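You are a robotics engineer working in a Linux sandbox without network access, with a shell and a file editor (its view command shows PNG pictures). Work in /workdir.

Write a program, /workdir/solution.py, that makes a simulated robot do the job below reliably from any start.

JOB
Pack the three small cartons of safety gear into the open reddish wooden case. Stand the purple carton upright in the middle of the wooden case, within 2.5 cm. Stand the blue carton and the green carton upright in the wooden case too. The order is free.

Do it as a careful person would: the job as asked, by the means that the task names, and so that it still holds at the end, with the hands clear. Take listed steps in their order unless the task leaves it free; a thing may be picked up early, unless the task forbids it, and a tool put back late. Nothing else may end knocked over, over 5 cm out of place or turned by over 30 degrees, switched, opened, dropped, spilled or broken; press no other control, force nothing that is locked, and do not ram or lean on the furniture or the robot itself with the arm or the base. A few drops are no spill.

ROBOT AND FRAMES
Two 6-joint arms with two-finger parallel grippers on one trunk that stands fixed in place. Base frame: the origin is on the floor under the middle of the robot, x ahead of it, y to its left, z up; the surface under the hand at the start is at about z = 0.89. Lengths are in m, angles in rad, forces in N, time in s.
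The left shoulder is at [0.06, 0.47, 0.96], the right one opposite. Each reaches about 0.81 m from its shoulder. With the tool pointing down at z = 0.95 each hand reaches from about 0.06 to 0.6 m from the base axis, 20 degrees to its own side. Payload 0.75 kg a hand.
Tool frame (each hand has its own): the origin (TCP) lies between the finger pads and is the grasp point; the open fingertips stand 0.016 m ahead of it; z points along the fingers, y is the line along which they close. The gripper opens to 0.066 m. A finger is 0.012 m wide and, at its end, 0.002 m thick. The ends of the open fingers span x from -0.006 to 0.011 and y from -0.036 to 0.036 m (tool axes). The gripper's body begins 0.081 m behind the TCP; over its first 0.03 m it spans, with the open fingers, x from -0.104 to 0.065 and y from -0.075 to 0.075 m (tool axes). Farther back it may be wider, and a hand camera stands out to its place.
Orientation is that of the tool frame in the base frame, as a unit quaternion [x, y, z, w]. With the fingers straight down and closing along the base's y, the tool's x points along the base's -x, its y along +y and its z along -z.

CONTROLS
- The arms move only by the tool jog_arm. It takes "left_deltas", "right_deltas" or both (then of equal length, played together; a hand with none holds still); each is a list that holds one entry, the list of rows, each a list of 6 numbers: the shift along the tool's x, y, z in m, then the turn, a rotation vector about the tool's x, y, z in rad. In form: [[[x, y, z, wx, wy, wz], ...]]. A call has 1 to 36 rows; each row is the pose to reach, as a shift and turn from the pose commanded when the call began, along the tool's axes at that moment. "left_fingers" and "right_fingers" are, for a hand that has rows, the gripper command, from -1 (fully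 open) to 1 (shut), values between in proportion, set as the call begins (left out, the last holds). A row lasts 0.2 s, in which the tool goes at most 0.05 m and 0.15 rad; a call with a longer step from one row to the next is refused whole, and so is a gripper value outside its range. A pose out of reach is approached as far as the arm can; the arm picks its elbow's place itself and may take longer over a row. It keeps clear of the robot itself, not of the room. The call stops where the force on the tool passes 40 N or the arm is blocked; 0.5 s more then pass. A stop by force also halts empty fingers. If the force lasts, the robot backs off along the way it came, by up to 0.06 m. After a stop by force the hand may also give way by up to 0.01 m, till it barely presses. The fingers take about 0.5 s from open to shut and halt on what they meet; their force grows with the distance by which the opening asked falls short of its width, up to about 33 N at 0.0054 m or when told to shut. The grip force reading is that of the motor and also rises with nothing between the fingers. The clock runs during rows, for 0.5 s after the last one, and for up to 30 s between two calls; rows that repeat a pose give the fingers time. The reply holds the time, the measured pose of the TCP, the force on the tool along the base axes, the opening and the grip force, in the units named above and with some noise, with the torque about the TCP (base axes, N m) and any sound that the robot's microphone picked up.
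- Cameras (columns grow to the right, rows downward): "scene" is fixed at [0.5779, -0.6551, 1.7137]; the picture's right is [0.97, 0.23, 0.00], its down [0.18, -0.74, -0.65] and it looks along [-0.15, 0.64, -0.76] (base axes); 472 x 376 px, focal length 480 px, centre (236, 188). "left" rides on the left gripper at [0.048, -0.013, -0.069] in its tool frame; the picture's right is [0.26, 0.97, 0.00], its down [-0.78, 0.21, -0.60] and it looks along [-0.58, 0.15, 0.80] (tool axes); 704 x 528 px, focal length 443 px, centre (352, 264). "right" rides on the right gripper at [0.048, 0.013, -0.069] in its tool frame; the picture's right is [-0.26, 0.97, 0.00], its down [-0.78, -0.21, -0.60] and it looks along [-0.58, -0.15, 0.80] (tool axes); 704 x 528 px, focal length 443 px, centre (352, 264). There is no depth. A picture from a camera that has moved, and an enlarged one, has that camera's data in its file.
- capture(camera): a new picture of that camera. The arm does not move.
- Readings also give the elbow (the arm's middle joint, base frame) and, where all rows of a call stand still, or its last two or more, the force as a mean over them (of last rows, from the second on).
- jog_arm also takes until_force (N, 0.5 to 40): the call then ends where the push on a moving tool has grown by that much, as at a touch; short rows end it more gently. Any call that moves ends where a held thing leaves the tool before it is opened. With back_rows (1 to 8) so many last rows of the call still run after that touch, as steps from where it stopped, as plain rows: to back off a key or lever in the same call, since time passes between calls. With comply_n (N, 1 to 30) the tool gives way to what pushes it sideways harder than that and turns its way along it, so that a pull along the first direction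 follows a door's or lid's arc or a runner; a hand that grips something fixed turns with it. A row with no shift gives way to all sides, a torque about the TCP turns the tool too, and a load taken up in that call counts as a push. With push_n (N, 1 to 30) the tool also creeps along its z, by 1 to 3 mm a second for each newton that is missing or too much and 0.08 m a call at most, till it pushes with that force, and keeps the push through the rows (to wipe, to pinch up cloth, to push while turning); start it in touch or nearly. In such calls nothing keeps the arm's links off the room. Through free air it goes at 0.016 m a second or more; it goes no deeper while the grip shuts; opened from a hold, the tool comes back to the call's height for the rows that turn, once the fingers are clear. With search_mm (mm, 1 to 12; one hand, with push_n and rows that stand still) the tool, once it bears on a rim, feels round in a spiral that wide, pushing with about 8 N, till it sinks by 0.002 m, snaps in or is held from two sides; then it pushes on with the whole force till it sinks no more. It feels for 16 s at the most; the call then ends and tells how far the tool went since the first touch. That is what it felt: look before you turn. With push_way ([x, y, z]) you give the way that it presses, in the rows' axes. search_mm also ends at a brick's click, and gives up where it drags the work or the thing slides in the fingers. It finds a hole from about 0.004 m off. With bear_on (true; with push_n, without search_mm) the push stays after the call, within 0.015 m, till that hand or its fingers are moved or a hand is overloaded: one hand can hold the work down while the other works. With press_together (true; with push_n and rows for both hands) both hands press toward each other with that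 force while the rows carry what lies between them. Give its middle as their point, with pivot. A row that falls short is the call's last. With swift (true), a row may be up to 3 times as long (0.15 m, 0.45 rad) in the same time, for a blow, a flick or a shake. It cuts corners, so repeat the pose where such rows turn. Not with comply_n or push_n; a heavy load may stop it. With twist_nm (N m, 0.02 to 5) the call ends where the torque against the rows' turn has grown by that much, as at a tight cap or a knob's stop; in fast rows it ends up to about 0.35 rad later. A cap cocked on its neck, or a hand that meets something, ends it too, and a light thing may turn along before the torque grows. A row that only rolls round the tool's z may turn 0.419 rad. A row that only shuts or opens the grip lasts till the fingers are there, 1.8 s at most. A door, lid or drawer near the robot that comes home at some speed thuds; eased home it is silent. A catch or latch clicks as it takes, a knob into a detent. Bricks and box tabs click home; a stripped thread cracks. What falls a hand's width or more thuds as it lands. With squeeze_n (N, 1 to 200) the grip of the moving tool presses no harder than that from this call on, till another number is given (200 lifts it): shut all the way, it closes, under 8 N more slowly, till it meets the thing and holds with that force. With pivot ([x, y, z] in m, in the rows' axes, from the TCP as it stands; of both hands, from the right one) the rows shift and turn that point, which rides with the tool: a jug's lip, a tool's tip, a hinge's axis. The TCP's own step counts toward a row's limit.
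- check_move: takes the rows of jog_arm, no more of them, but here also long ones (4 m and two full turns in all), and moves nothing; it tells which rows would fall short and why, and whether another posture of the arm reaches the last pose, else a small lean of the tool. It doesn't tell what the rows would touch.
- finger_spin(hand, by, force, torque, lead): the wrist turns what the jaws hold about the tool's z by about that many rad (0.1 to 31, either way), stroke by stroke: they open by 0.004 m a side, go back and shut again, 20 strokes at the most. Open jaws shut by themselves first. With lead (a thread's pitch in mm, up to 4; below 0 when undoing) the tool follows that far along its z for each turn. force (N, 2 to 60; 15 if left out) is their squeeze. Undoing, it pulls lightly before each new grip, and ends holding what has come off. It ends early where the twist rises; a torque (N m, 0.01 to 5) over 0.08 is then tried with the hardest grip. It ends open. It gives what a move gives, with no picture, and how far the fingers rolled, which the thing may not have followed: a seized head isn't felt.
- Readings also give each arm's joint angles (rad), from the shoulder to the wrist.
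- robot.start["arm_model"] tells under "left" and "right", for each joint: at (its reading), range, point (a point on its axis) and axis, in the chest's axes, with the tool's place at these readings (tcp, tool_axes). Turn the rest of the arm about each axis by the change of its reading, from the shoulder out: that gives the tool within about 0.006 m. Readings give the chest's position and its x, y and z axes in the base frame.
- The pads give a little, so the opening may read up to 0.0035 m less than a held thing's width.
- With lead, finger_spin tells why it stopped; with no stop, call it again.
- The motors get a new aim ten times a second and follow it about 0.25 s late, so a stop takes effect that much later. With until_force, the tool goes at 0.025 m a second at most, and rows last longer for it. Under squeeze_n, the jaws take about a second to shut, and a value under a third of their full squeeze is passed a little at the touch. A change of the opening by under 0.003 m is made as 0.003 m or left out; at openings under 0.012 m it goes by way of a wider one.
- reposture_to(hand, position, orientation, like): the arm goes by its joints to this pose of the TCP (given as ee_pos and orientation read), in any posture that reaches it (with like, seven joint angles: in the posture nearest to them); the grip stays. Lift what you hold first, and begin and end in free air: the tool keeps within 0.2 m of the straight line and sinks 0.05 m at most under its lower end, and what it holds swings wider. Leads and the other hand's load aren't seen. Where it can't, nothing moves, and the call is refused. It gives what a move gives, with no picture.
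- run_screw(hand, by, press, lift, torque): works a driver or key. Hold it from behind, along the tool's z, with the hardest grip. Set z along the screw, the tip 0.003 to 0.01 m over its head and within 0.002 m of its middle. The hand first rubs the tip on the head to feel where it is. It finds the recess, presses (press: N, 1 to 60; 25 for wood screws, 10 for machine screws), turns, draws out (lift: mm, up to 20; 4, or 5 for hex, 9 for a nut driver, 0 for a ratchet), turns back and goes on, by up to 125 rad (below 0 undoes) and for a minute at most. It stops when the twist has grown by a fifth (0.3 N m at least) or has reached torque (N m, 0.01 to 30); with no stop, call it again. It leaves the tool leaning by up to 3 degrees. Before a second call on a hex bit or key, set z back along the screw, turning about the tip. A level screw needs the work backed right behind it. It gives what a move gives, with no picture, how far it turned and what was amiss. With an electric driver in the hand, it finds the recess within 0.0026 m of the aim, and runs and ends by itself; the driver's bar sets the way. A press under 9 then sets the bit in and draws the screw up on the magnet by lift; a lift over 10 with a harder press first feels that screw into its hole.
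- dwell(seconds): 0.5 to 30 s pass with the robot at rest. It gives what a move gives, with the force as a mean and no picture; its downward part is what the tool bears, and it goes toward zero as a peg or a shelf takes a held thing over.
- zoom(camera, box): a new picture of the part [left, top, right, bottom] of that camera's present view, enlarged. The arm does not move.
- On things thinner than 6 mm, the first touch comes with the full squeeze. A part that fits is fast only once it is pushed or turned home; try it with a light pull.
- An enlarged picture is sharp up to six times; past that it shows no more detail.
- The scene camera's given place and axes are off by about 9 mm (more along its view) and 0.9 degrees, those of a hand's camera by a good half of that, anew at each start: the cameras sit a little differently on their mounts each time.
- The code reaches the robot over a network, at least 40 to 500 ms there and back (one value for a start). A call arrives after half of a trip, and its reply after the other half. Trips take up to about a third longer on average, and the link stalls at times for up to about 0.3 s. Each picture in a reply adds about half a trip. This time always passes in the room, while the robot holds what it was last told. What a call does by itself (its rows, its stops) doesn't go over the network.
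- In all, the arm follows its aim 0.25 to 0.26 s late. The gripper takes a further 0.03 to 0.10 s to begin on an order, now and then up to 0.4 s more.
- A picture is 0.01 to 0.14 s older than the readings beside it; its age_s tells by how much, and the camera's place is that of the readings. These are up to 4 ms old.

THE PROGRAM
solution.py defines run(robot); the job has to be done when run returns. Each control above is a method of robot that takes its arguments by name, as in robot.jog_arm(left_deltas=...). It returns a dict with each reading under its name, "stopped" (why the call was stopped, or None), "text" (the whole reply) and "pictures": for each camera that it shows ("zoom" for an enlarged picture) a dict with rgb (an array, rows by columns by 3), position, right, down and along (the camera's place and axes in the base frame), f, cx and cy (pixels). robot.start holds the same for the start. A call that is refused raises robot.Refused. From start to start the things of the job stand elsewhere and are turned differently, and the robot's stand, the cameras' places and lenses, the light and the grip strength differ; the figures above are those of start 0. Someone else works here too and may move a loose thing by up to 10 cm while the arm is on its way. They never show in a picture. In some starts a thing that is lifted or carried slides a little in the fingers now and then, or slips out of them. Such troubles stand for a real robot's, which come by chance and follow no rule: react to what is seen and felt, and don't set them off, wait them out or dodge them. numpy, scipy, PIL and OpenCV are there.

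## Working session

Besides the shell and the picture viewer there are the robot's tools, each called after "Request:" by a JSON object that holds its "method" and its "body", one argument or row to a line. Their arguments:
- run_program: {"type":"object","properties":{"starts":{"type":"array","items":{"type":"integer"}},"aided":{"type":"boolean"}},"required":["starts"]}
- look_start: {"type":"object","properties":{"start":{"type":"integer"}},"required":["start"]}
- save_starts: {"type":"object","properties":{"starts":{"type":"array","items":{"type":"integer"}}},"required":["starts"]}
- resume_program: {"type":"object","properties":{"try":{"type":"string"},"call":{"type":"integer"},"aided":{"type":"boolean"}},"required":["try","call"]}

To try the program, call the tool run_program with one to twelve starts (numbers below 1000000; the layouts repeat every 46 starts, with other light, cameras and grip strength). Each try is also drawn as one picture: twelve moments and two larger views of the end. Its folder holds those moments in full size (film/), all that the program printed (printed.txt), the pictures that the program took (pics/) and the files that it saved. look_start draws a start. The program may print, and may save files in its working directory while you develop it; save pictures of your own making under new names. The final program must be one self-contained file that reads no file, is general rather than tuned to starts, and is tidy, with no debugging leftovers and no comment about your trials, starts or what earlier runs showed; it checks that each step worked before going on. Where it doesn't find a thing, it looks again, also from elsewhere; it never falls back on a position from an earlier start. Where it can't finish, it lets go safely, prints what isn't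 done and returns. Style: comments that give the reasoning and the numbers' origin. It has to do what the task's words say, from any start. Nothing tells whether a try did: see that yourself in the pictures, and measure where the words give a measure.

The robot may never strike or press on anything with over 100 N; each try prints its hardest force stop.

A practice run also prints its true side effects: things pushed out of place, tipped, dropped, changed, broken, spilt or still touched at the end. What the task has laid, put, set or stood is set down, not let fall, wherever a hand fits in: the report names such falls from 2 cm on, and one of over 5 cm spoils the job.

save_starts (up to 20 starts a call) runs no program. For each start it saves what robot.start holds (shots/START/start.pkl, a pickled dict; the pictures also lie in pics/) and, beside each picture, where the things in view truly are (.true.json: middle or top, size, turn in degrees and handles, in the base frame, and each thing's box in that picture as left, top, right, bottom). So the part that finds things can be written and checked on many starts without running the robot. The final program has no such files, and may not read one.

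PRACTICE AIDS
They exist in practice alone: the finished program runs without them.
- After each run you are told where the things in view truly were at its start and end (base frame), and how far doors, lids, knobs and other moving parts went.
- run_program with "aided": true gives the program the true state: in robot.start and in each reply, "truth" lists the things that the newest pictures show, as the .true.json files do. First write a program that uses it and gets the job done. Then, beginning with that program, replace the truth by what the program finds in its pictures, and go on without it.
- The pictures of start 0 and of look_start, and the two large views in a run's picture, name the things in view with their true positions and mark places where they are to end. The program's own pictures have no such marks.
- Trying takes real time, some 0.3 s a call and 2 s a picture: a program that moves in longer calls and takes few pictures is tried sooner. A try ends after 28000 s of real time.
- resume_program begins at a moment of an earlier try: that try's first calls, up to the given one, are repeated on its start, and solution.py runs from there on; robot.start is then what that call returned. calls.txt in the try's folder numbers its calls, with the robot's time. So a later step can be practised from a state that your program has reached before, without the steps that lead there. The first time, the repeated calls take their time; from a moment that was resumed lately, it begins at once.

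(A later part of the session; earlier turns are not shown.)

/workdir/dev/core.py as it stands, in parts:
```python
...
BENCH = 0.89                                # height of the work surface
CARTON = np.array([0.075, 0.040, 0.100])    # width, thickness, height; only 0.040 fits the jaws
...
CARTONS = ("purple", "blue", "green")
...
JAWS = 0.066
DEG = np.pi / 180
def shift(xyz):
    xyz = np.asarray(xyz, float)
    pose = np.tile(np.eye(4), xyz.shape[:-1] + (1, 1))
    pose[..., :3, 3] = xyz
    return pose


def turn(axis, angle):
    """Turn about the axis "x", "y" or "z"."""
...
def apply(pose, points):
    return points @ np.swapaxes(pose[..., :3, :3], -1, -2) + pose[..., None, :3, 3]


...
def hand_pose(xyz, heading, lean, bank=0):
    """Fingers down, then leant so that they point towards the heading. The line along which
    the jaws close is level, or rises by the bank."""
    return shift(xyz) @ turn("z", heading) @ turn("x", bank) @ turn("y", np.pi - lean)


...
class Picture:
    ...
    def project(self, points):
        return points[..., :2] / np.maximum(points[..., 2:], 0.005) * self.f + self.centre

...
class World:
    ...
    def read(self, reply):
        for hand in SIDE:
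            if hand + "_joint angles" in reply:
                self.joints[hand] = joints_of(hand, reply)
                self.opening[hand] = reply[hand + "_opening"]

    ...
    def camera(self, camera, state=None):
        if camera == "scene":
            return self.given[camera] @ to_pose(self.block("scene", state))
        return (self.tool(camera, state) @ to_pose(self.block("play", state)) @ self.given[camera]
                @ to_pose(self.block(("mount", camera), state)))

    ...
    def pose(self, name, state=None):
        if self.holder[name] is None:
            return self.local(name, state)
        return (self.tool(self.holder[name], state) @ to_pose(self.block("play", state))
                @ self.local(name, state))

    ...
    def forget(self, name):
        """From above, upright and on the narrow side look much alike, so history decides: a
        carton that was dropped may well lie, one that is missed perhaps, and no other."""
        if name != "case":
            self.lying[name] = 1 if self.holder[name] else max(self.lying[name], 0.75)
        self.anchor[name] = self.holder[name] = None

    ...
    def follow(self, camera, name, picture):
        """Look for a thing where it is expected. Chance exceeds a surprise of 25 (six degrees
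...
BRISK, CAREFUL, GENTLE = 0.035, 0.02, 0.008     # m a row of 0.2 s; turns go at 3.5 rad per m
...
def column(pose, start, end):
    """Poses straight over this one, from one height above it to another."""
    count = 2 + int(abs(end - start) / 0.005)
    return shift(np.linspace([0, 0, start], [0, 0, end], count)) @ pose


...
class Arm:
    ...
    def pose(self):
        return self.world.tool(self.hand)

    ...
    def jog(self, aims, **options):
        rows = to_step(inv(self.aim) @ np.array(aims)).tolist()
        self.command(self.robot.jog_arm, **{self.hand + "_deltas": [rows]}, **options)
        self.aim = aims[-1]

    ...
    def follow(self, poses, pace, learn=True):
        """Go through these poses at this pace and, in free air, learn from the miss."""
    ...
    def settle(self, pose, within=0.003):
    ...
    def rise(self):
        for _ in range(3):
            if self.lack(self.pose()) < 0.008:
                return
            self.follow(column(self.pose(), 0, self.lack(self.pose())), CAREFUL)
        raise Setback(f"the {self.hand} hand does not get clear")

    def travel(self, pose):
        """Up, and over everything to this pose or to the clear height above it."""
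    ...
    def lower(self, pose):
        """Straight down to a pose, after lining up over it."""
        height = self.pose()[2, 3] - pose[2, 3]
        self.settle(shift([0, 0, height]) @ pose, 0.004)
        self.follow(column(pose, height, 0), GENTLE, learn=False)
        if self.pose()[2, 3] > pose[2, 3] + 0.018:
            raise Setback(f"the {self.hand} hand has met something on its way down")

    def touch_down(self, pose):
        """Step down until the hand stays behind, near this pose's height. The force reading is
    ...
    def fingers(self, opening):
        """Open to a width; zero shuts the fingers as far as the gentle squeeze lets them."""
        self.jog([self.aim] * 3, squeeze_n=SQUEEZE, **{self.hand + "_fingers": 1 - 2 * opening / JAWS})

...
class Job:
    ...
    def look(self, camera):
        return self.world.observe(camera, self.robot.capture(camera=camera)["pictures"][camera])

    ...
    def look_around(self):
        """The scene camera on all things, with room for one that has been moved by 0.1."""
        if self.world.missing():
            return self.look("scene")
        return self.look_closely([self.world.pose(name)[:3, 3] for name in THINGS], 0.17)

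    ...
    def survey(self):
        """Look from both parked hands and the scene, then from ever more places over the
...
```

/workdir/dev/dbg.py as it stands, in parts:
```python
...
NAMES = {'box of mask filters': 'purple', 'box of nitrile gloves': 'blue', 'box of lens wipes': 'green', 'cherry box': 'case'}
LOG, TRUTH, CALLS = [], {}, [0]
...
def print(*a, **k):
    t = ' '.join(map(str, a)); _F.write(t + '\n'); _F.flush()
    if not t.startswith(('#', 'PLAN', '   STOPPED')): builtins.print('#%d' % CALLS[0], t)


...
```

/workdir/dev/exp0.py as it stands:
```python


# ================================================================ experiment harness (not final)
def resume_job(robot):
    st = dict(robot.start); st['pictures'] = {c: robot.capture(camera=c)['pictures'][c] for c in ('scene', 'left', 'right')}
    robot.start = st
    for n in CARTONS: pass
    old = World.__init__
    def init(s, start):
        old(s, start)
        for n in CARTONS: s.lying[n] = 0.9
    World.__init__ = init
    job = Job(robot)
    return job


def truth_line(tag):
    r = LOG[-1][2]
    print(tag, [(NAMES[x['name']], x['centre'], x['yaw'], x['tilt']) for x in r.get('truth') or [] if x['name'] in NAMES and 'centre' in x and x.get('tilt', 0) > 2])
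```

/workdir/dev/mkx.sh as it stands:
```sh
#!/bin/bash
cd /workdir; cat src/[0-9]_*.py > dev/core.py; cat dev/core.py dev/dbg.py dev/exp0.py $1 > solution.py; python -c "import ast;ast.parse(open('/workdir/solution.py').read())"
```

```bash
cd /workdir && cat dev/strip.py; python dev/strip.py 017_start2 14 28; grep -n "^#1[4-9]\|^#2" runs/017_start2/trace.txt | cut -c1-170
```

```text
import sys,pickle,cv2,numpy as np
from PIL import Image
L=pickle.load(open(f'runs/{sys.argv[1]}/log.pkl','rb'));a,b=int(sys.argv[2]),int(sys.argv[3]);ims=[]
for k,(n,x,r) in enumerate(L):
    if a<=k<=b:
        for c,p in r.get('pictures',{}).items():
            I=cv2.resize(np.clip(p['rgb']*1.3,0,255).astype(np.uint8),(480,400));cv2.putText(I,f'{k} {c}',(5,20),0,.7,(255,255,0),2);ims.append(I)
while len(ims)%4: ims.append(ims[0]*0)
Image.fromarray(np.vstack([np.hstack(ims[i:i+4]) for i in range(0,len(ims),4)])).save('dev/a.png')
13:#14 look right: C(10,1,-0;1) P(10,1,0;1) B(10,1,0;-3)LYING G(9,-0,-0;-0)  cal lr 0.2s
14:#15 look scene: C(10,1,-0;1) P(10,1,0;1) B(10,1,0;-5)LYING G(9,0,-0;0)  cal lr 0.1s
15:#16   r t147 fingers 30 -> 31.3 force 0.1
16:#17   r t149 n9 to [ 436 -219  932] miss [0.2 0.9 0.9] 0.4deg F[2 0 6] open 31.3 q4 57 nl
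17:#18   r t150 n1 to [ 436 -219  932] miss [-0.4 -0.2 -0.9] 0.3deg F[12  4 -4] open 31.3 q4 57
19:#19   r t151 n5 to [ 438 -199  932] miss [ 1.  -1.1 -0.3] 0.2deg F[-14  -7   0] open 31.3 q4 56 nl
21:#21   r t153 n5 to [ 438 -192  941] miss [ 0.7 -0.8  0.4] 0.4deg F[ 0 -1 -8] open 31.3 q4 57 nl
23:#23   r t154 n5 to [ 439 -184  949] miss [ 1.4 -0.7  0.5] 0.5deg F[-1 -1 -9] open 31.3 q4 57 nl
25:#25   r t156 n5 to [ 440 -167  965] miss [ 1.  -1.1 -0.5] 0.6deg F[-15  -8  -4] open 31.3 q4 59 nl
27:#27   r t158 n5 to [ 441 -146  978] miss [ 0.5 -1.  -0.7] 0.5deg F[-16  -8  -2] open 31.3 q4 60 nl
29:#29   r t159 n5 to [ 442 -132  989] miss [ 0.9 -1.  -0.2] 0.4deg F[-15  -9  -5] open 31.3 q4 61 nl
```

View /workdir/dev/a.png

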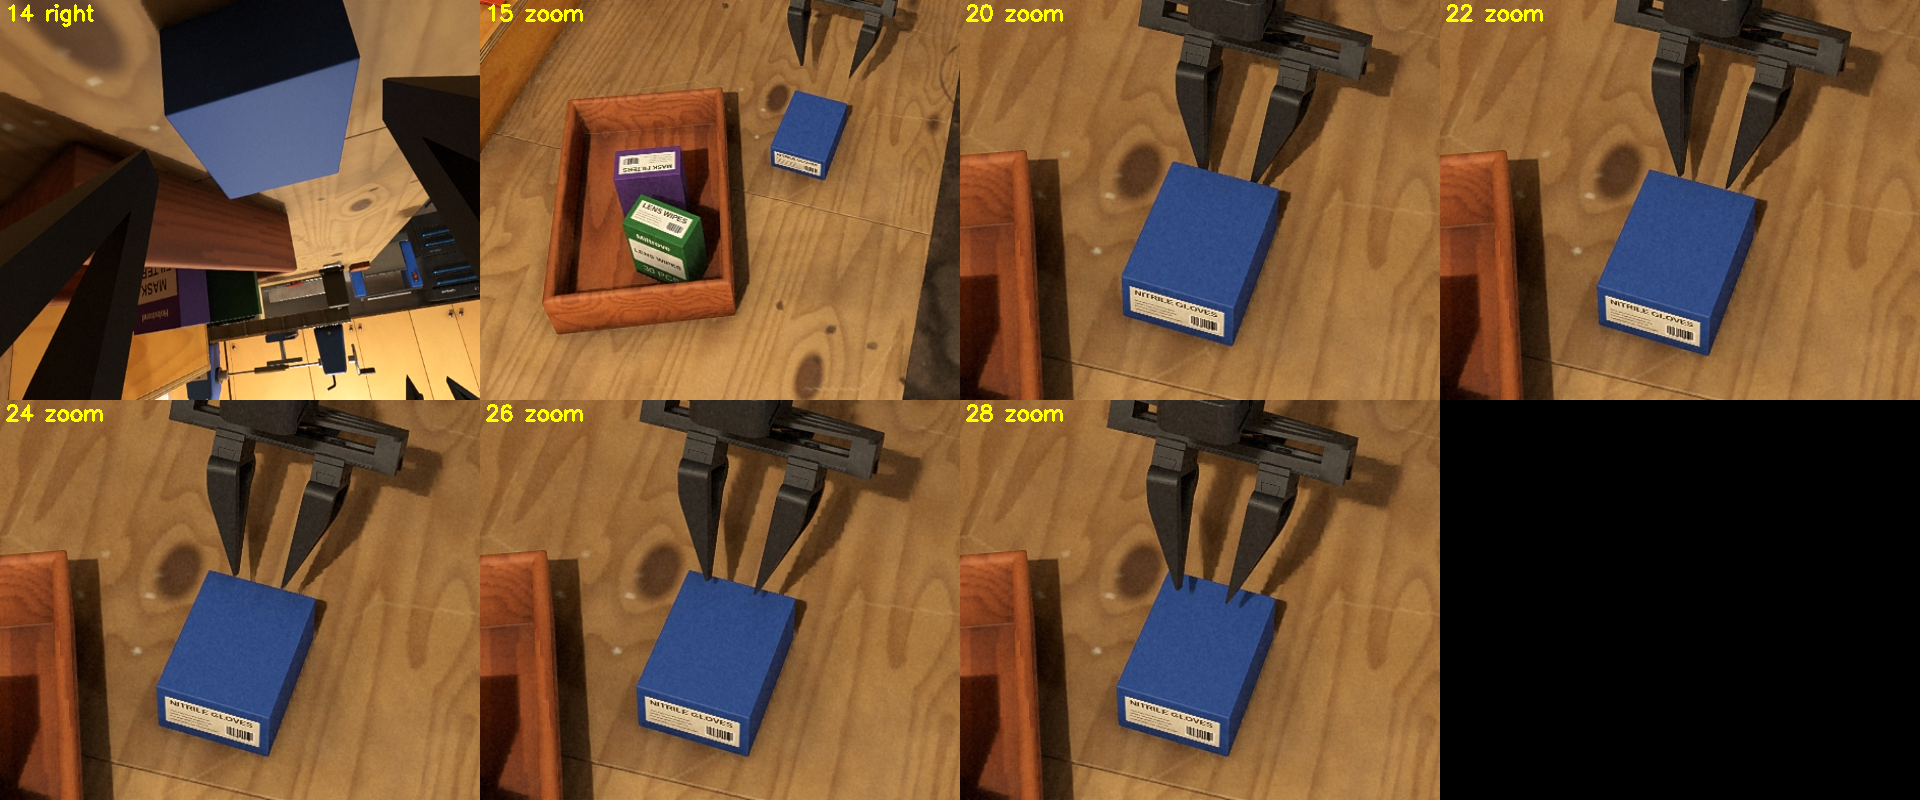

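```bash
cd /workdir && cat > dev/exp3.py <<'E'

def ZB(job, p):
    u = job.frame.project(apply(inv(job.world.camera('scene')), np.array([p])))[0]
    return [int(max(u[0] - 60, 0)), int(max(u[1] - 60, 0)), int(min(u[0] + 60, 472)), int(min(u[1] + 45, 376))]

def _run(robot):
    job = resume_job(robot); W = job.world; job.survey()
    name = next(n for n in CARTONS if abs(W.pose(n)[2, 2]) < .5)
    for hand, want, eps, opening, path in VARIANTS:
        arm = job.arms[hand]
        def frame():
            P = W.pose(name)
            k, s = max(itertools.product(range(3), (1, -1)), key=lambda e: e[1] * P[:2, e[0]] @ want)
            o = P[:3, k] * s
            edge = P[:3, 3] + o * CARTON[k] / 2; edge[2] = BENCH
            return shift(edge) @ turn('z', np.arctan2(-o[1], -o[0]))     # x inward
        def tool(th, press, lean, slide=0, F=None):
            F = frame() if F is None else F
            c = np.array([eps, 0, 0.04]); c = c * (1 - press / 1e3 / norm(c)) if press > 0 else c - [0, 0, press / 1e3]
            p = apply(turn('y', -th * DEG), c[None])[0] + [slide / 1e3, 0, 0]
            return F @ hand_pose(p, 0, lean * DEG) @ shift([-0.0076, 0, -0.0164])
        l0 = path[0][2]
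        arm.travel(tool(0, 0, l0)); arm.fingers(JAWS); job.look_around(); job.look(hand)
        arm.lower(tool(0, -30, l0)); job.look(hand); job.look_around(); arm.fingers(opening)
        arm.lower(tool(0, -8, l0)); arm.settle(tool(0, -8, l0), 0.002)
        F = frame()
        print('VARIANT', eps, opening, 'touch', arm.touch_down(tool(0, 0, l0)))
        for a, b in zip(path[:-1], path[1:]):
            arm.follow(np.array([tool(*x, F) for x in np.linspace(a, b, 5)]), 0.006, learn=False)
            d = (inv(F) @ arm.pose() @ shift([0.0076, 0, 0.0164]))[:3, 3] * 1e3
            robot.zoom(camera='scene', box=ZB(job, W.pose(name)[:3, 3]))
            x = next(x for x in LOG[-1][2]['truth'] if NAMES.get(x['name']) == name)
            print('to', b, 'tip', d, 'carton', apply(inv(F), np.array([x['centre']]))[0] * 1e3, 'tilt', 90 - x['tilt'], 'yaw', x['yaw'])
        arm.follow(np.array([shift(F[:3, :3] @ [-d, 0, d / 2]) @ arm.pose() for d in np.linspace(0, 0.035, 8)]), GENTLE, learn=False)
        arm.rise(); W.forget(name); job.survey(); truth_line('end')
        if abs(W.pose(name)[2, 2]) > .5: break

VARIANTS = [('right', (0, -1), 0.004, 0.03, [(0, 13, 20, 0), (0, 13, 20, 0), (10, 13, 20, 0), (20, 13, 25, 0), (30, 12, 35, 0), (40, 10, 42, 0), (45, 8, 47, 0), (50, 7, 50, 0), (55, 6, 50, 2), (60, 5, 50, 4), (65, 4, 50, 6), (70, 3, 50, 8), (75, 3, 50, 8)]),
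            ('right', (0, -1), 0.004, 0.03, [(0, 13, 40, 0), (0, 13, 40, 0), (10, 13, 40, 0), (20, 12, 40, 0), (30, 10, 40, 0), (40, 7, 40, 0), (45, 6, 40, 2), (50, 5, 40, 4), (55, 4, 40, 6), (60, 4, 40, 8), (65, 4, 40, 10), (70, 3, 40, 12), (75, 3, 40, 12)])]
E
bash dev/mkx.sh dev/exp3.py
```

```text
(no output)
```

Request:
{"method": "resume_program", "body": {
  "try": "012_start2",
  "call": 112,
  "aided": true
}}

```text
start 2: the program ran to its end; ended at 215 s after 95 calls; force stops 0; side effects: box nitrile gloves tipped; picture: runs/018_start2/film.png
truly, at the start (base frame, m): box of mask filters middle [0.353, 0.04, 0.94], turned 90.0 degrees; cherry box top [0.595, 0.016, 0.9], turned -159.0 degrees; box of nitrile gloves middle [0.484, -0.228, 0.94], turned -160.0 degrees; box of lens wipes middle [0.41, 0.06, 0.94], turned 90.0 degrees; cherry box middle [0.595, 0.016, 0.925], turned -159.0 degrees
truly, at the end (base frame, m): box of mask filters middle [0.582, 0.014, 0.95], turned 21.0 degrees; box of nitrile gloves middle [0.437, -0.126, 0.909], turned 176.0 degrees; box of lens wipes middle [0.539, 0.08, 0.95], turned 172.0 degrees; sanding blank middle [0.59, 0.51, 0.905], turned 70.0 degrees; wrench middle [0.389, -0.68, 0.893], turned 20.0 degrees
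#19 VARIANT 0.004 0.03 touch -0.00019196681041100394
#21 to (0, 13, 20, 0) tip [ 5.6 -2.4 39.1] carton [50.5  9.  19. ] tilt 0 yaw 176.0
#23 to (10, 13, 20, 0) tip [ 2.3 -1.8 38.6] carton [48.5  8.9 23. ] tilt 5 yaw 176.0
#25 to (20, 13, 25, 0) tip [-4.5 -2.2 38.5] carton [43.5  8.6 32. ] tilt 16 yaw 176.0
#27 to (30, 12, 35, 0) tip [-10.5  -3.2  37. ] carton [37.6  7.3 40. ] tilt 27 yaw 176.0
#29 to (40, 10, 42, 0) tip [-17.2  -4.1  32.5] carton [52.6  7.2 19. ] tilt 0 yaw 176.0
#31 to (45, 8, 47, 0) tip [-20.4  -1.9  25.1] carton [52.6  7.2 19. ] tilt 0 yaw 176.0
#33 to (50, 7, 50, 0) tip [-23.1  -0.5  22.3] carton [52.6  7.2 19. ] tilt 0 yaw 176.0
#35 to (55, 6, 50, 2) tip [-23.8  -0.5  21.1] carton [52.6  7.2 19. ] tilt 0 yaw 176.0
#37 to (60, 5, 50, 4) tip [-24.5  -1.4  21.4] carton [52.6  7.2 19. ] tilt 0 yaw 176.0
#39 to (65, 4, 50, 6) tip [-25.7  -2.8  20.1] carton [52.6  7.2 19. ] tilt 0 yaw 176.0
#41 to (70, 3, 50, 8) tip [-26.2  -1.7  15.6] carton [52.6  7.2 19. ] tilt 0 yaw 176.0
#43 to (75, 3, 50, 8) tip [-27.3  -2.7  12.9] carton [52.6  7.2 19. ] tilt 0 yaw 176.0
#50 end [('blue', [0.434, -0.14, 0.909], 176.0, 90)]
#64 VARIANT 0.004 0.03 touch -0.0011955010860659199
#66 to (0, 13, 40, 0) tip [ 5.7 -2.3 39.2] carton [49.9  7.5 19. ] tilt 0 yaw 176.0
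#68 to (10, 13, 40, 0) tip [-0.3 -1.9 39.6] carton [45.9  7.2 27. ] tilt 10 yaw 176.0
#70 to (20, 12, 40, 0) tip [-7.1 -1.7 38.1] carton [40.8  7.9 35. ] tilt 20 yaw 176.0
#72 to (30, 10, 40, 0) tip [-13.1  -1.6  35.6] carton [33.8  7.5 42. ] tilt 30 yaw 176.0
#74 to (40, 7, 40, 0) tip [-19.   -0.7  31.6] carton [27.8  8.2 47. ] tilt 40 yaw 176.0
#76 to (45, 6, 40, 2) tip [-20.1  -0.3  28.3] carton [23.7  8.9 52. ] tilt 54 yaw 176.0
#78 to (50, 5, 40, 4) tip [-22.3  -0.4  22.7] carton [61.8  8.2 19. ] tilt 0 yaw 176.0
#80 to (55, 4, 40, 6) tip [-22.6  -0.2  23. ] carton [61.8  8.2 19. ] tilt 0 yaw 176.0
#82 to (60, 4, 40, 8) tip [-22.6   0.9  19.2] carton [61.8  8.2 19. ] tilt 0 yaw 176.0
#84 to (65, 4, 40, 10) tip [-21.   -0.8  17.2] carton [61.8  8.2 19. ] tilt 0 yaw 176.0
#86 to (70, 3, 40, 12) tip [-21.   -0.4  16.5] carton [61.8  8.2 19. ] tilt 0 yaw 176.0
#88 to (75, 3, 40, 12) tip [-23.    0.   14.1] carton [61.8  8.2 19. ] tilt 0 yaw 176.0
#95 end [('blue', [0.437, -0.126, 0.909], 176.0, 90)]
```

```bash
cd /workdir && cat > dev/exp3.py <<'E'

def ZB(job, p):
    u = job.frame.project(apply(inv(job.world.camera('scene')), np.array([p])))[0]
    return [int(max(u[0] - 60, 0)), int(max(u[1] - 60, 0)), int(min(u[0] + 60, 472)), int(min(u[1] + 45, 376))]

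def _run(robot):
    job = resume_job(robot); W = job.world; job.survey()
    name = next(n for n in CARTONS if abs(W.pose(n)[2, 2]) < .5)
    for hand, want, eps, opening, lean, strokes in VARIANTS:
        arm = job.arms[hand]
        def frame():
            P = W.pose(name)
            k, s = max(itertools.product(range(3), (1, -1)), key=lambda e: e[1] * P[:2, e[0]] @ want)
            o = P[:3, k] * s
            edge = P[:3, 3] + o * CARTON[k] / 2; edge[2] = BENCH
            return shift(edge) @ turn('z', np.arctan2(-o[1], -o[0]))     # x inward
        def tool(up):
            return frame() @ hand_pose([eps, 0, 0.04 + up], 0, lean * DEG) @ shift([-0.0076, 0, -0.0164])
        arm.travel(tool(0)); arm.fingers(JAWS); job.look_around(); job.look(hand)
        arm.lower(tool(0.03)); job.look(hand); job.look_around(); arm.fingers(opening)
        arm.settle(tool(0.02), 0.002); arm.follow(column(tool(0), 0.02, 0.006), GENTLE, learn=False)
        F = frame(); base = shift([0, 0, -0.006]) @ arm.aim; at = (0, -6)
        print('VARIANT', eps, opening, lean, (inv(F) @ arm.pose() @ shift([0.0076, 0, 0.0164]))[:3, 3] * 1e3)
        for stroke in strokes:
            rows = []
            for p in stroke:
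                n = max(1, int(np.ceil(norm(np.subtract(p, at)) / STEP)))
                rows += [shift(F[:3, :3] @ [-o / 1e3, 0, -d / 1e3]) @ base for o, d in np.linspace(at, p, n + 1)[1:]]; at = p
            arm.jog(rows)
            d = (inv(F) @ arm.pose() @ shift([0.0076, 0, 0.0164]))[:3, 3] * 1e3
            robot.zoom(camera='scene', box=ZB(job, W.pose(name)[:3, 3]))
            x = next(x for x in LOG[-1][2]['truth'] if NAMES.get(x['name']) == name)
            print('to', p, 'tip', d, 'carton', apply(inv(F), np.array([x['centre']]))[0] * 1e3, 'tilt', 90 - x['tilt'], 'yaw', x['yaw'])
        arm.follow(np.array([shift(F[:3, :3] @ [-d, 0, d / 2]) @ arm.pose() for d in np.linspace(0, 0.035, 8)]), GENTLE, learn=False)
        arm.rise(); W.forget(name); job.survey(); truth_line('end')
        if abs(W.pose(name)[2, 2]) > .5: break

STEP = 4
VARIANTS = [('right', (0, -1), 0.004, 0.03, 40, [[(0, 8), (0, 8)], [(12, 9), (20, 11)], [(25, 14)], [(25, 19)], [(25, 24)], [(25, 30)]]),
            ('right', (0, -1), 0.004, 0.03, 40, [[(0, 8), (0, 8)], [(12, 9), (20, 11), (26, 15), (26, 30)]]),
            ('right', (0, -1), 0.004, 0.03, 60, [[(0, 8), (0, 8)], [(12, 9), (20, 11), (26, 15), (26, 30)]])]
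E
bash dev/mkx.sh dev/exp3.py
```

```text
(no output)
```

Request:
{"method": "resume_program", "body": {
  "try": "012_start2",
  "call": 112,
  "aided": true
}}

```text
start 2: the program ran to its end; ended at 221 s after 83 calls; force stops 0; side effects: box nitrile gloves tipped; picture: runs/019_start2/film.png
truly, at the start (base frame, m): box of mask filters middle [0.353, 0.04, 0.94], turned 90.0 degrees; cherry box top [0.595, 0.016, 0.9], turned -159.0 degrees; box of nitrile gloves middle [0.484, -0.228, 0.94], turned -160.0 degrees; box of lens wipes middle [0.41, 0.06, 0.94], turned 90.0 degrees; cherry box middle [0.595, 0.016, 0.925], turned -159.0 degrees
truly, at the end (base frame, m): box of mask filters middle [0.582, 0.014, 0.95], turned 21.0 degrees; box of nitrile gloves middle [0.431, -0.104, 0.91], turned 177.0 degrees; box of lens wipes middle [0.539, 0.08, 0.95], turned 172.0 degrees; sanding blank middle [0.59, 0.51, 0.905], turned 70.0 degrees; wrench middle [0.389, -0.68, 0.893], turned 20.0 degrees
#18 VARIANT 0.004 0.03 40 [ 4.7 -0.2 46.1]
#20 to (0, 8) tip [ 6.3 -1.1 40.2] carton [50.5 10.1 20. ] tilt 0 yaw 176.0
#22 to (20, 11) tip [-12.   -1.4  37.1] carton [32.5 10.1 48. ] tilt 42 yaw 176.0
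#24 to (25, 14) tip [-19.5   1.3  26.1] carton [65.5 11.  23. ] tilt 3 yaw 177.0
#26 to (25, 19) tip [-20.6   2.   19.6] carton [66.5 11.1 20. ] tilt 0 yaw 177.0
#28 to (25, 24) tip [-20.2   0.8  15.7] carton [66.5 11.1 20. ] tilt 0 yaw 177.0
#30 to (25, 30) tip [-20.2   0.8   9.4] carton [66.5 11.1 20. ] tilt 0 yaw 177.0
#37 end [('blue', [0.431, -0.126, 0.91], 177.0, 90)]
#50 VARIANT 0.004 0.03 40 [ 5.7 -0.1 49.3]
#52 to (0, 8) tip [ 6.8 -0.6 39.7] carton [49.8 10.2 20. ] tilt 0 yaw 177.0
#54 to (26, 30) tip [-20.8   1.1  11.5] carton [70.8 11.3 20. ] tilt 0 yaw 177.0
#61 end [('blue', [0.431, -0.104, 0.91], 177.0, 90)]
#72 VARIANT 0.004 0.03 60 [ 2.5 -3.  47.6]
#74 to (0, 8) tip [ 3.4 -4.7 39.6] carton [48.7 10.1 20. ] tilt 0 yaw 177.0
#76 to (26, 30) tip [-25.   -2.6  11.4] carton [48.7 10.1 20. ] tilt 0 yaw 177.0
#83 end [('blue', [0.431, -0.104, 0.91], 177.0, 90)]
```

```bash
cd /workdir && python - <<'E'
s=open('dev/exp3.py').read()
s=s.replace("return frame() @ hand_pose([eps, 0, 0.04 + up], 0, lean * DEG) @ shift([-0.0076, 0, -0.0164])",
"return frame() @ hand_pose([eps, 0, 0.04 + up], -np.pi / 2, 0, lean * DEG) @ inv(TIP)")
s=s.replace("shift([0.0076, 0, 0.0164])","TIP")
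s=s[:s.index('STEP = 4')]+'''STEP = 4
TIP = shift([0.0027, 0.0022, 0.0164])
VARIANTS = [('right', (0, -1), 0.005, 0, 10, [[(0, 8), (0, 8)], [(12, 9)], [(20, 11)], [(25, 14)], [(25, 19)], [(25, 24)], [(25, 30)]]),
            ('right', (0, -1), 0.005, 0, 10, [[(0, 8), (0, 8)], [(12, 9), (20, 11), (26, 15), (26, 30)]]),
            ('right', (0, -1), 0.003, 0, 10, [[(0, 8), (0, 8)], [(12, 9), (20, 11), (26, 15), (26, 30)]])]
'''
open('dev/exp4.py','w').write(s)
E
bash dev/mkx.sh dev/exp4.py; python - <<'E'
import sys;sys.path.insert(0,'/workdir/dev')
from core import *
np.set_printoptions(precision=2,suppress=True)
print(hand_pose([0,0,0],-np.pi/2,0,10*DEG))
E
```

```text
[[-0.    0.98  0.17  0.  ]
 [ 1.    0.   -0.    0.  ]
 [-0.    0.17 -0.98  0.  ]
 [ 0.    0.    0.    1.  ]]
```

Request:
{"method": "resume_program", "body": {
  "try": "012_start2",
  "call": 112,
  "aided": true
}}

```text
start 2: the program ran to its end; ended at 223 s after 83 calls; force stops 0; side effects: box nitrile gloves tipped; picture: runs/020_start2/film.png
truly, at the start (base frame, m): box of mask filters middle [0.353, 0.04, 0.94], turned 90.0 degrees; cherry box top [0.595, 0.016, 0.9], turned -159.0 degrees; box of nitrile gloves middle [0.484, -0.228, 0.94], turned -160.0 degrees; box of lens wipes middle [0.41, 0.06, 0.94], turned 90.0 degrees; cherry box middle [0.595, 0.016, 0.925], turned -159.0 degrees
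truly, at the end (base frame, m): box of mask filters middle [0.582, 0.014, 0.95], turned 21.0 degrees; box of nitrile gloves middle [0.441, -0.099, 0.91], turned 170.0 degrees; box of lens wipes middle [0.539, 0.08, 0.95], turned 172.0 degrees; sanding blank middle [0.59, 0.51, 0.905], turned 70.0 degrees; wrench middle [0.389, -0.68, 0.893], turned 20.0 degrees
#18 VARIANT 0.005 0 10 [ 4.2  0.3 44.9]
#20 to (0, 8) tip [ 5.  -0.4 40. ] carton [47.6  9.4 19. ] tilt 0 yaw 176.0
#22 to (12, 9) tip [ 0.3  0.  40. ] carton [44.7  9.2 26. ] tilt 8 yaw 176.0
#24 to (20, 11) tip [-13.9  -0.8  33.7] carton [27.6  9.2 51. ] tilt 49 yaw 176.0
#26 to (25, 14) tip [-19.8   1.2  23.4] carton [62.7  8.3 20. ] tilt 0 yaw 175.0
#28 to (25, 19) tip [-19.5   0.5  20.6] carton [62.7  8.3 20. ] tilt 0 yaw 175.0
#30 to (25, 24) tip [-19.4   0.6  14.7] carton [62.7  8.3 20. ] tilt 0 yaw 175.0
#32 to (25, 30) tip [-19.1  -0.4   9.5] carton [62.7  8.3 20. ] tilt 0 yaw 175.0
#39 end [('blue', [0.433, -0.129, 0.91], 175.0, 90)]
#50 VARIANT 0.005 0 10 [ 5.9  1.4 44.1]
#52 to (0, 8) tip [ 6.8  0.6 39.7] carton [47.4  8.6 19. ] tilt 0 yaw 175.0
#54 to (26, 30) tip [-20.    2.1   6.8] carton [63.7  5.9 20. ] tilt 0 yaw 172.0
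#61 end [('blue', [0.437, -0.113, 0.91], 172.0, 90)]
#72 VARIANT 0.003 0 10 [ 5.5  1.4 45.1]
#74 to (0, 8) tip [ 6.   1.  39.8] carton [47.3  8.1 19. ] tilt 0 yaw 172.0
#76 to (26, 30) tip [-20.9   2.5   9.5] carton [60.6  6.8 20. ] tilt 0 yaw 170.0
#83 end [('blue', [0.441, -0.099, 0.91], 170.0, 90)]
```

```bash
cd /workdir && python - <<'E'
s=open('dev/exp4.py').read()
s=s[:s.index('VARIANTS = [')]+'''P1 = [[(0, 8), (0, 8)], [(12, 9), (20, 11), (26, 15), (26, 30)]]
VARIANTS = [('right', (0, -1), 0.001, 0, 10, P1), ('right', (0, -1), -0.001, 0, 10, P1), ('right', (0, -1), -0.003, 0, 10, P1)]
'''
open('dev/exp4.py','w').write(s)
E
bash dev/mkx.sh dev/exp4.py
```

```text
(no output)
```

Request:
{"method": "resume_program", "body": {
  "try": "012_start2",
  "call": 112,
  "aided": true
}}

```text
start 2: the program ran to its end; ended at 218 s after 72 calls; force stops 0; side effects: box nitrile gloves tipped; picture: runs/021_start2/film.png
truly, at the start (base frame, m): box of mask filters middle [0.353, 0.04, 0.94], turned 90.0 degrees; cherry box top [0.595, 0.016, 0.9], turned -159.0 degrees; box of nitrile gloves middle [0.484, -0.228, 0.94], turned -160.0 degrees; box of lens wipes middle [0.41, 0.06, 0.94], turned 90.0 degrees; cherry box middle [0.595, 0.016, 0.925], turned -159.0 degrees
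truly, at the end (base frame, m): box of mask filters middle [0.582, 0.014, 0.95], turned 21.0 degrees; box of nitrile gloves middle [0.432, -0.134, 0.91], turned 175.0 degrees; box of lens wipes middle [0.539, 0.08, 0.95], turned 172.0 degrees; wrench middle [0.389, -0.68, 0.893], turned 20.0 degrees; sanding blank middle [0.59, 0.51, 0.905], turned 70.0 degrees
#18 VARIANT 0.001 0 10 [ 1.  -0.2 45.7]
#20 to (0, 8) tip [ 1.6 -0.8 39.8] carton [48.5  9.5 19. ] tilt 0 yaw 177.0
#22 to (26, 30) tip [-24.8  -0.1  11. ] carton [56.6  9.  20. ] tilt 0 yaw 175.0
#29 end [('blue', [0.432, -0.135, 0.91], 175.0, 90)]
#40 VARIANT -0.001 0 10 [-0.4  0.4 46.5]
#42 to (0, 8) tip [-0.8  0.2 32.4] carton [48.   9.4 20. ] tilt 0 yaw 175.0
#44 to (26, 30) tip [-26.1   2.4   0.8] carton [48.   9.4 20. ] tilt 0 yaw 175.0
#51 end [('blue', [0.432, -0.134, 0.91], 175.0, 90)]
#61 VARIANT -0.003 0 10 [-2.2  0.6 46.3]
#63 to (0, 8) tip [-3.4 -0.1 31.7] carton [47.1  9.2 20. ] tilt 0 yaw 175.0
#65 to (26, 30) tip [-28.9   0.8   1. ] carton [47.1  9.2 20. ] tilt 0 yaw 175.0
#72 end [('blue', [0.432, -0.134, 0.91], 175.0, 90)]
```

```bash
cd /workdir && python - <<'E'
s=open('dev/exp4.py').read()
s=s.replace("-np.pi / 2, 0, lean * DEG)","np.pi / 2, 0, -lean * DEG)").replace("TIP = shift([0.0027, 0.0022, 0.0164])","TIP = shift([0.0027, -0.0022, 0.0164])")
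s=s[:s.index('VARIANTS = [')]+'''P2 = [[(0, 8), (0, 8)], [(12, 9)], [(17, 10)], [(20, 11)], [(23, 13)], [(25, 15)], [(26, 19)], [(26, 24)], [(26, 30)]]
VARIANTS = [('right', (-1, 0), 0.004, 0, 10, P2), ('right', (-1, 0), 0.004, 0, 10, P1), ('right', (-1, 0), 0.006, 0, 10, P1)]
'''
s=s.replace("if abs(W.pose(name)[2, 2]) > .5: break","if abs(W.pose(name)[2, 1]) < .5: break").replace("'tilt', 90 - x['tilt'], 'yaw', x['yaw'])","'tilt', 90 - x['tilt'], 'yaw', x['yaw'], x.get('size'))")
open('dev/exp5.py','w').write(s)
E
bash dev/mkx.sh dev/exp5.py
```

```text
(no output)
```

Request:
{"method": "resume_program", "body": {
  "try": "012_start2",
  "call": 112,
  "aided": true
}}

```text
start 2: the program ran to its end; ended at 230 s after 93 calls; force stops 0; side effects: box nitrile gloves tipped; picture: runs/022_start2/film.png
truly, at the start (base frame, m): box of mask filters middle [0.353, 0.04, 0.94], turned 90.0 degrees; cherry box top [0.595, 0.016, 0.9], turned -159.0 degrees; box of nitrile gloves middle [0.484, -0.228, 0.94], turned -160.0 degrees; box of lens wipes middle [0.41, 0.06, 0.94], turned 90.0 degrees; cherry box middle [0.595, 0.016, 0.925], turned -159.0 degrees
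truly, at the end (base frame, m): box of mask filters middle [0.582, 0.014, 0.95], turned 21.0 degrees; box of nitrile gloves middle [0.476, -0.142, 0.91], turned 179.0 degrees; box of lens wipes middle [0.539, 0.08, 0.95], turned 172.0 degrees; sanding blank middle [0.59, 0.51, 0.905], turned 70.0 degrees; wrench middle [0.389, -0.68, 0.893], turned 20.0 degrees
#21 VARIANT 0.004 0 10 [ 5.1  1.4 48.2]
#23 to (0, 8) tip [ 5.9  0.9 38.7] carton [28.  -0.7 20. ] tilt 0 yaw 176.0 [0.075, 0.04, 0.1]
#25 to (12, 9) tip [-3.3  1.5 38.4] carton [22.  -0.1 28. ] tilt 0 yaw 176.0 [0.075, 0.04, 0.1]
#27 to (17, 10) tip [-9.6  1.7 36.6] carton [16.  -0.4 34. ] tilt 0 yaw 176.0 [0.075, 0.04, 0.1]
#29 to (20, 11) tip [-13.7   1.3  30.7] carton [12.  -0.7 41. ] tilt 0 yaw 176.0 [0.075, 0.04, 0.1]
#31 to (23, 13) tip [-16.8   0.6  25.9] carton [19.1 -1.2 39. ] tilt 0 yaw 177.0 [0.075, 0.04, 0.1]
#33 to (25, 15) tip [-18.5   0.7  23.9] carton [42.1 -0.8 20. ] tilt 0 yaw 177.0 [0.075, 0.04, 0.1]
#35 to (26, 19) tip [-20.3   0.2  19.3] carton [42.1 -0.8 20. ] tilt 0 yaw 177.0 [0.075, 0.04, 0.1]
#37 to (26, 24) tip [-20.6   0.1  16.8] carton [42.1 -0.8 20. ] tilt 0 yaw 177.0 [0.075, 0.04, 0.1]
#39 to (26, 30) tip [-20.7   0.2  11.8] carton [42.1 -0.8 20. ] tilt 0 yaw 177.0 [0.075, 0.04, 0.1]
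#46 end [('blue', [0.446, -0.144, 0.91], 177.0, 90)]
#57 VARIANT 0.004 0 10 [ 4.7 -0.5 44. ]
#59 to (0, 8) tip [ 5.4 -0.3 38.6] carton [27.7 -0.8 19. ] tilt 0 yaw 177.0 [0.075, 0.04, 0.1]
#61 to (26, 30) tip [-22.2  -0.1   8.2] carton [41.7 -0.1 20. ] tilt 0 yaw 178.0 [0.075, 0.04, 0.1]
#68 end [('blue', [0.461, -0.143, 0.91], 178.0, 90)]
#82 VARIANT 0.006 0 10 [ 6.1  1.  46.6]
#84 to (0, 8) tip [ 6.9  0.8 39.4] carton [27.7 -1.  19. ] tilt 0 yaw 178.0 [0.075, 0.04, 0.1]
#86 to (26, 30) tip [-20.5   1.4  11.1] carton [42.7  0.4 20. ] tilt 0 yaw 179.0 [0.075, 0.04, 0.1]
#93 end [('blue', [0.476, -0.142, 0.91], 179.0, 90)]
```

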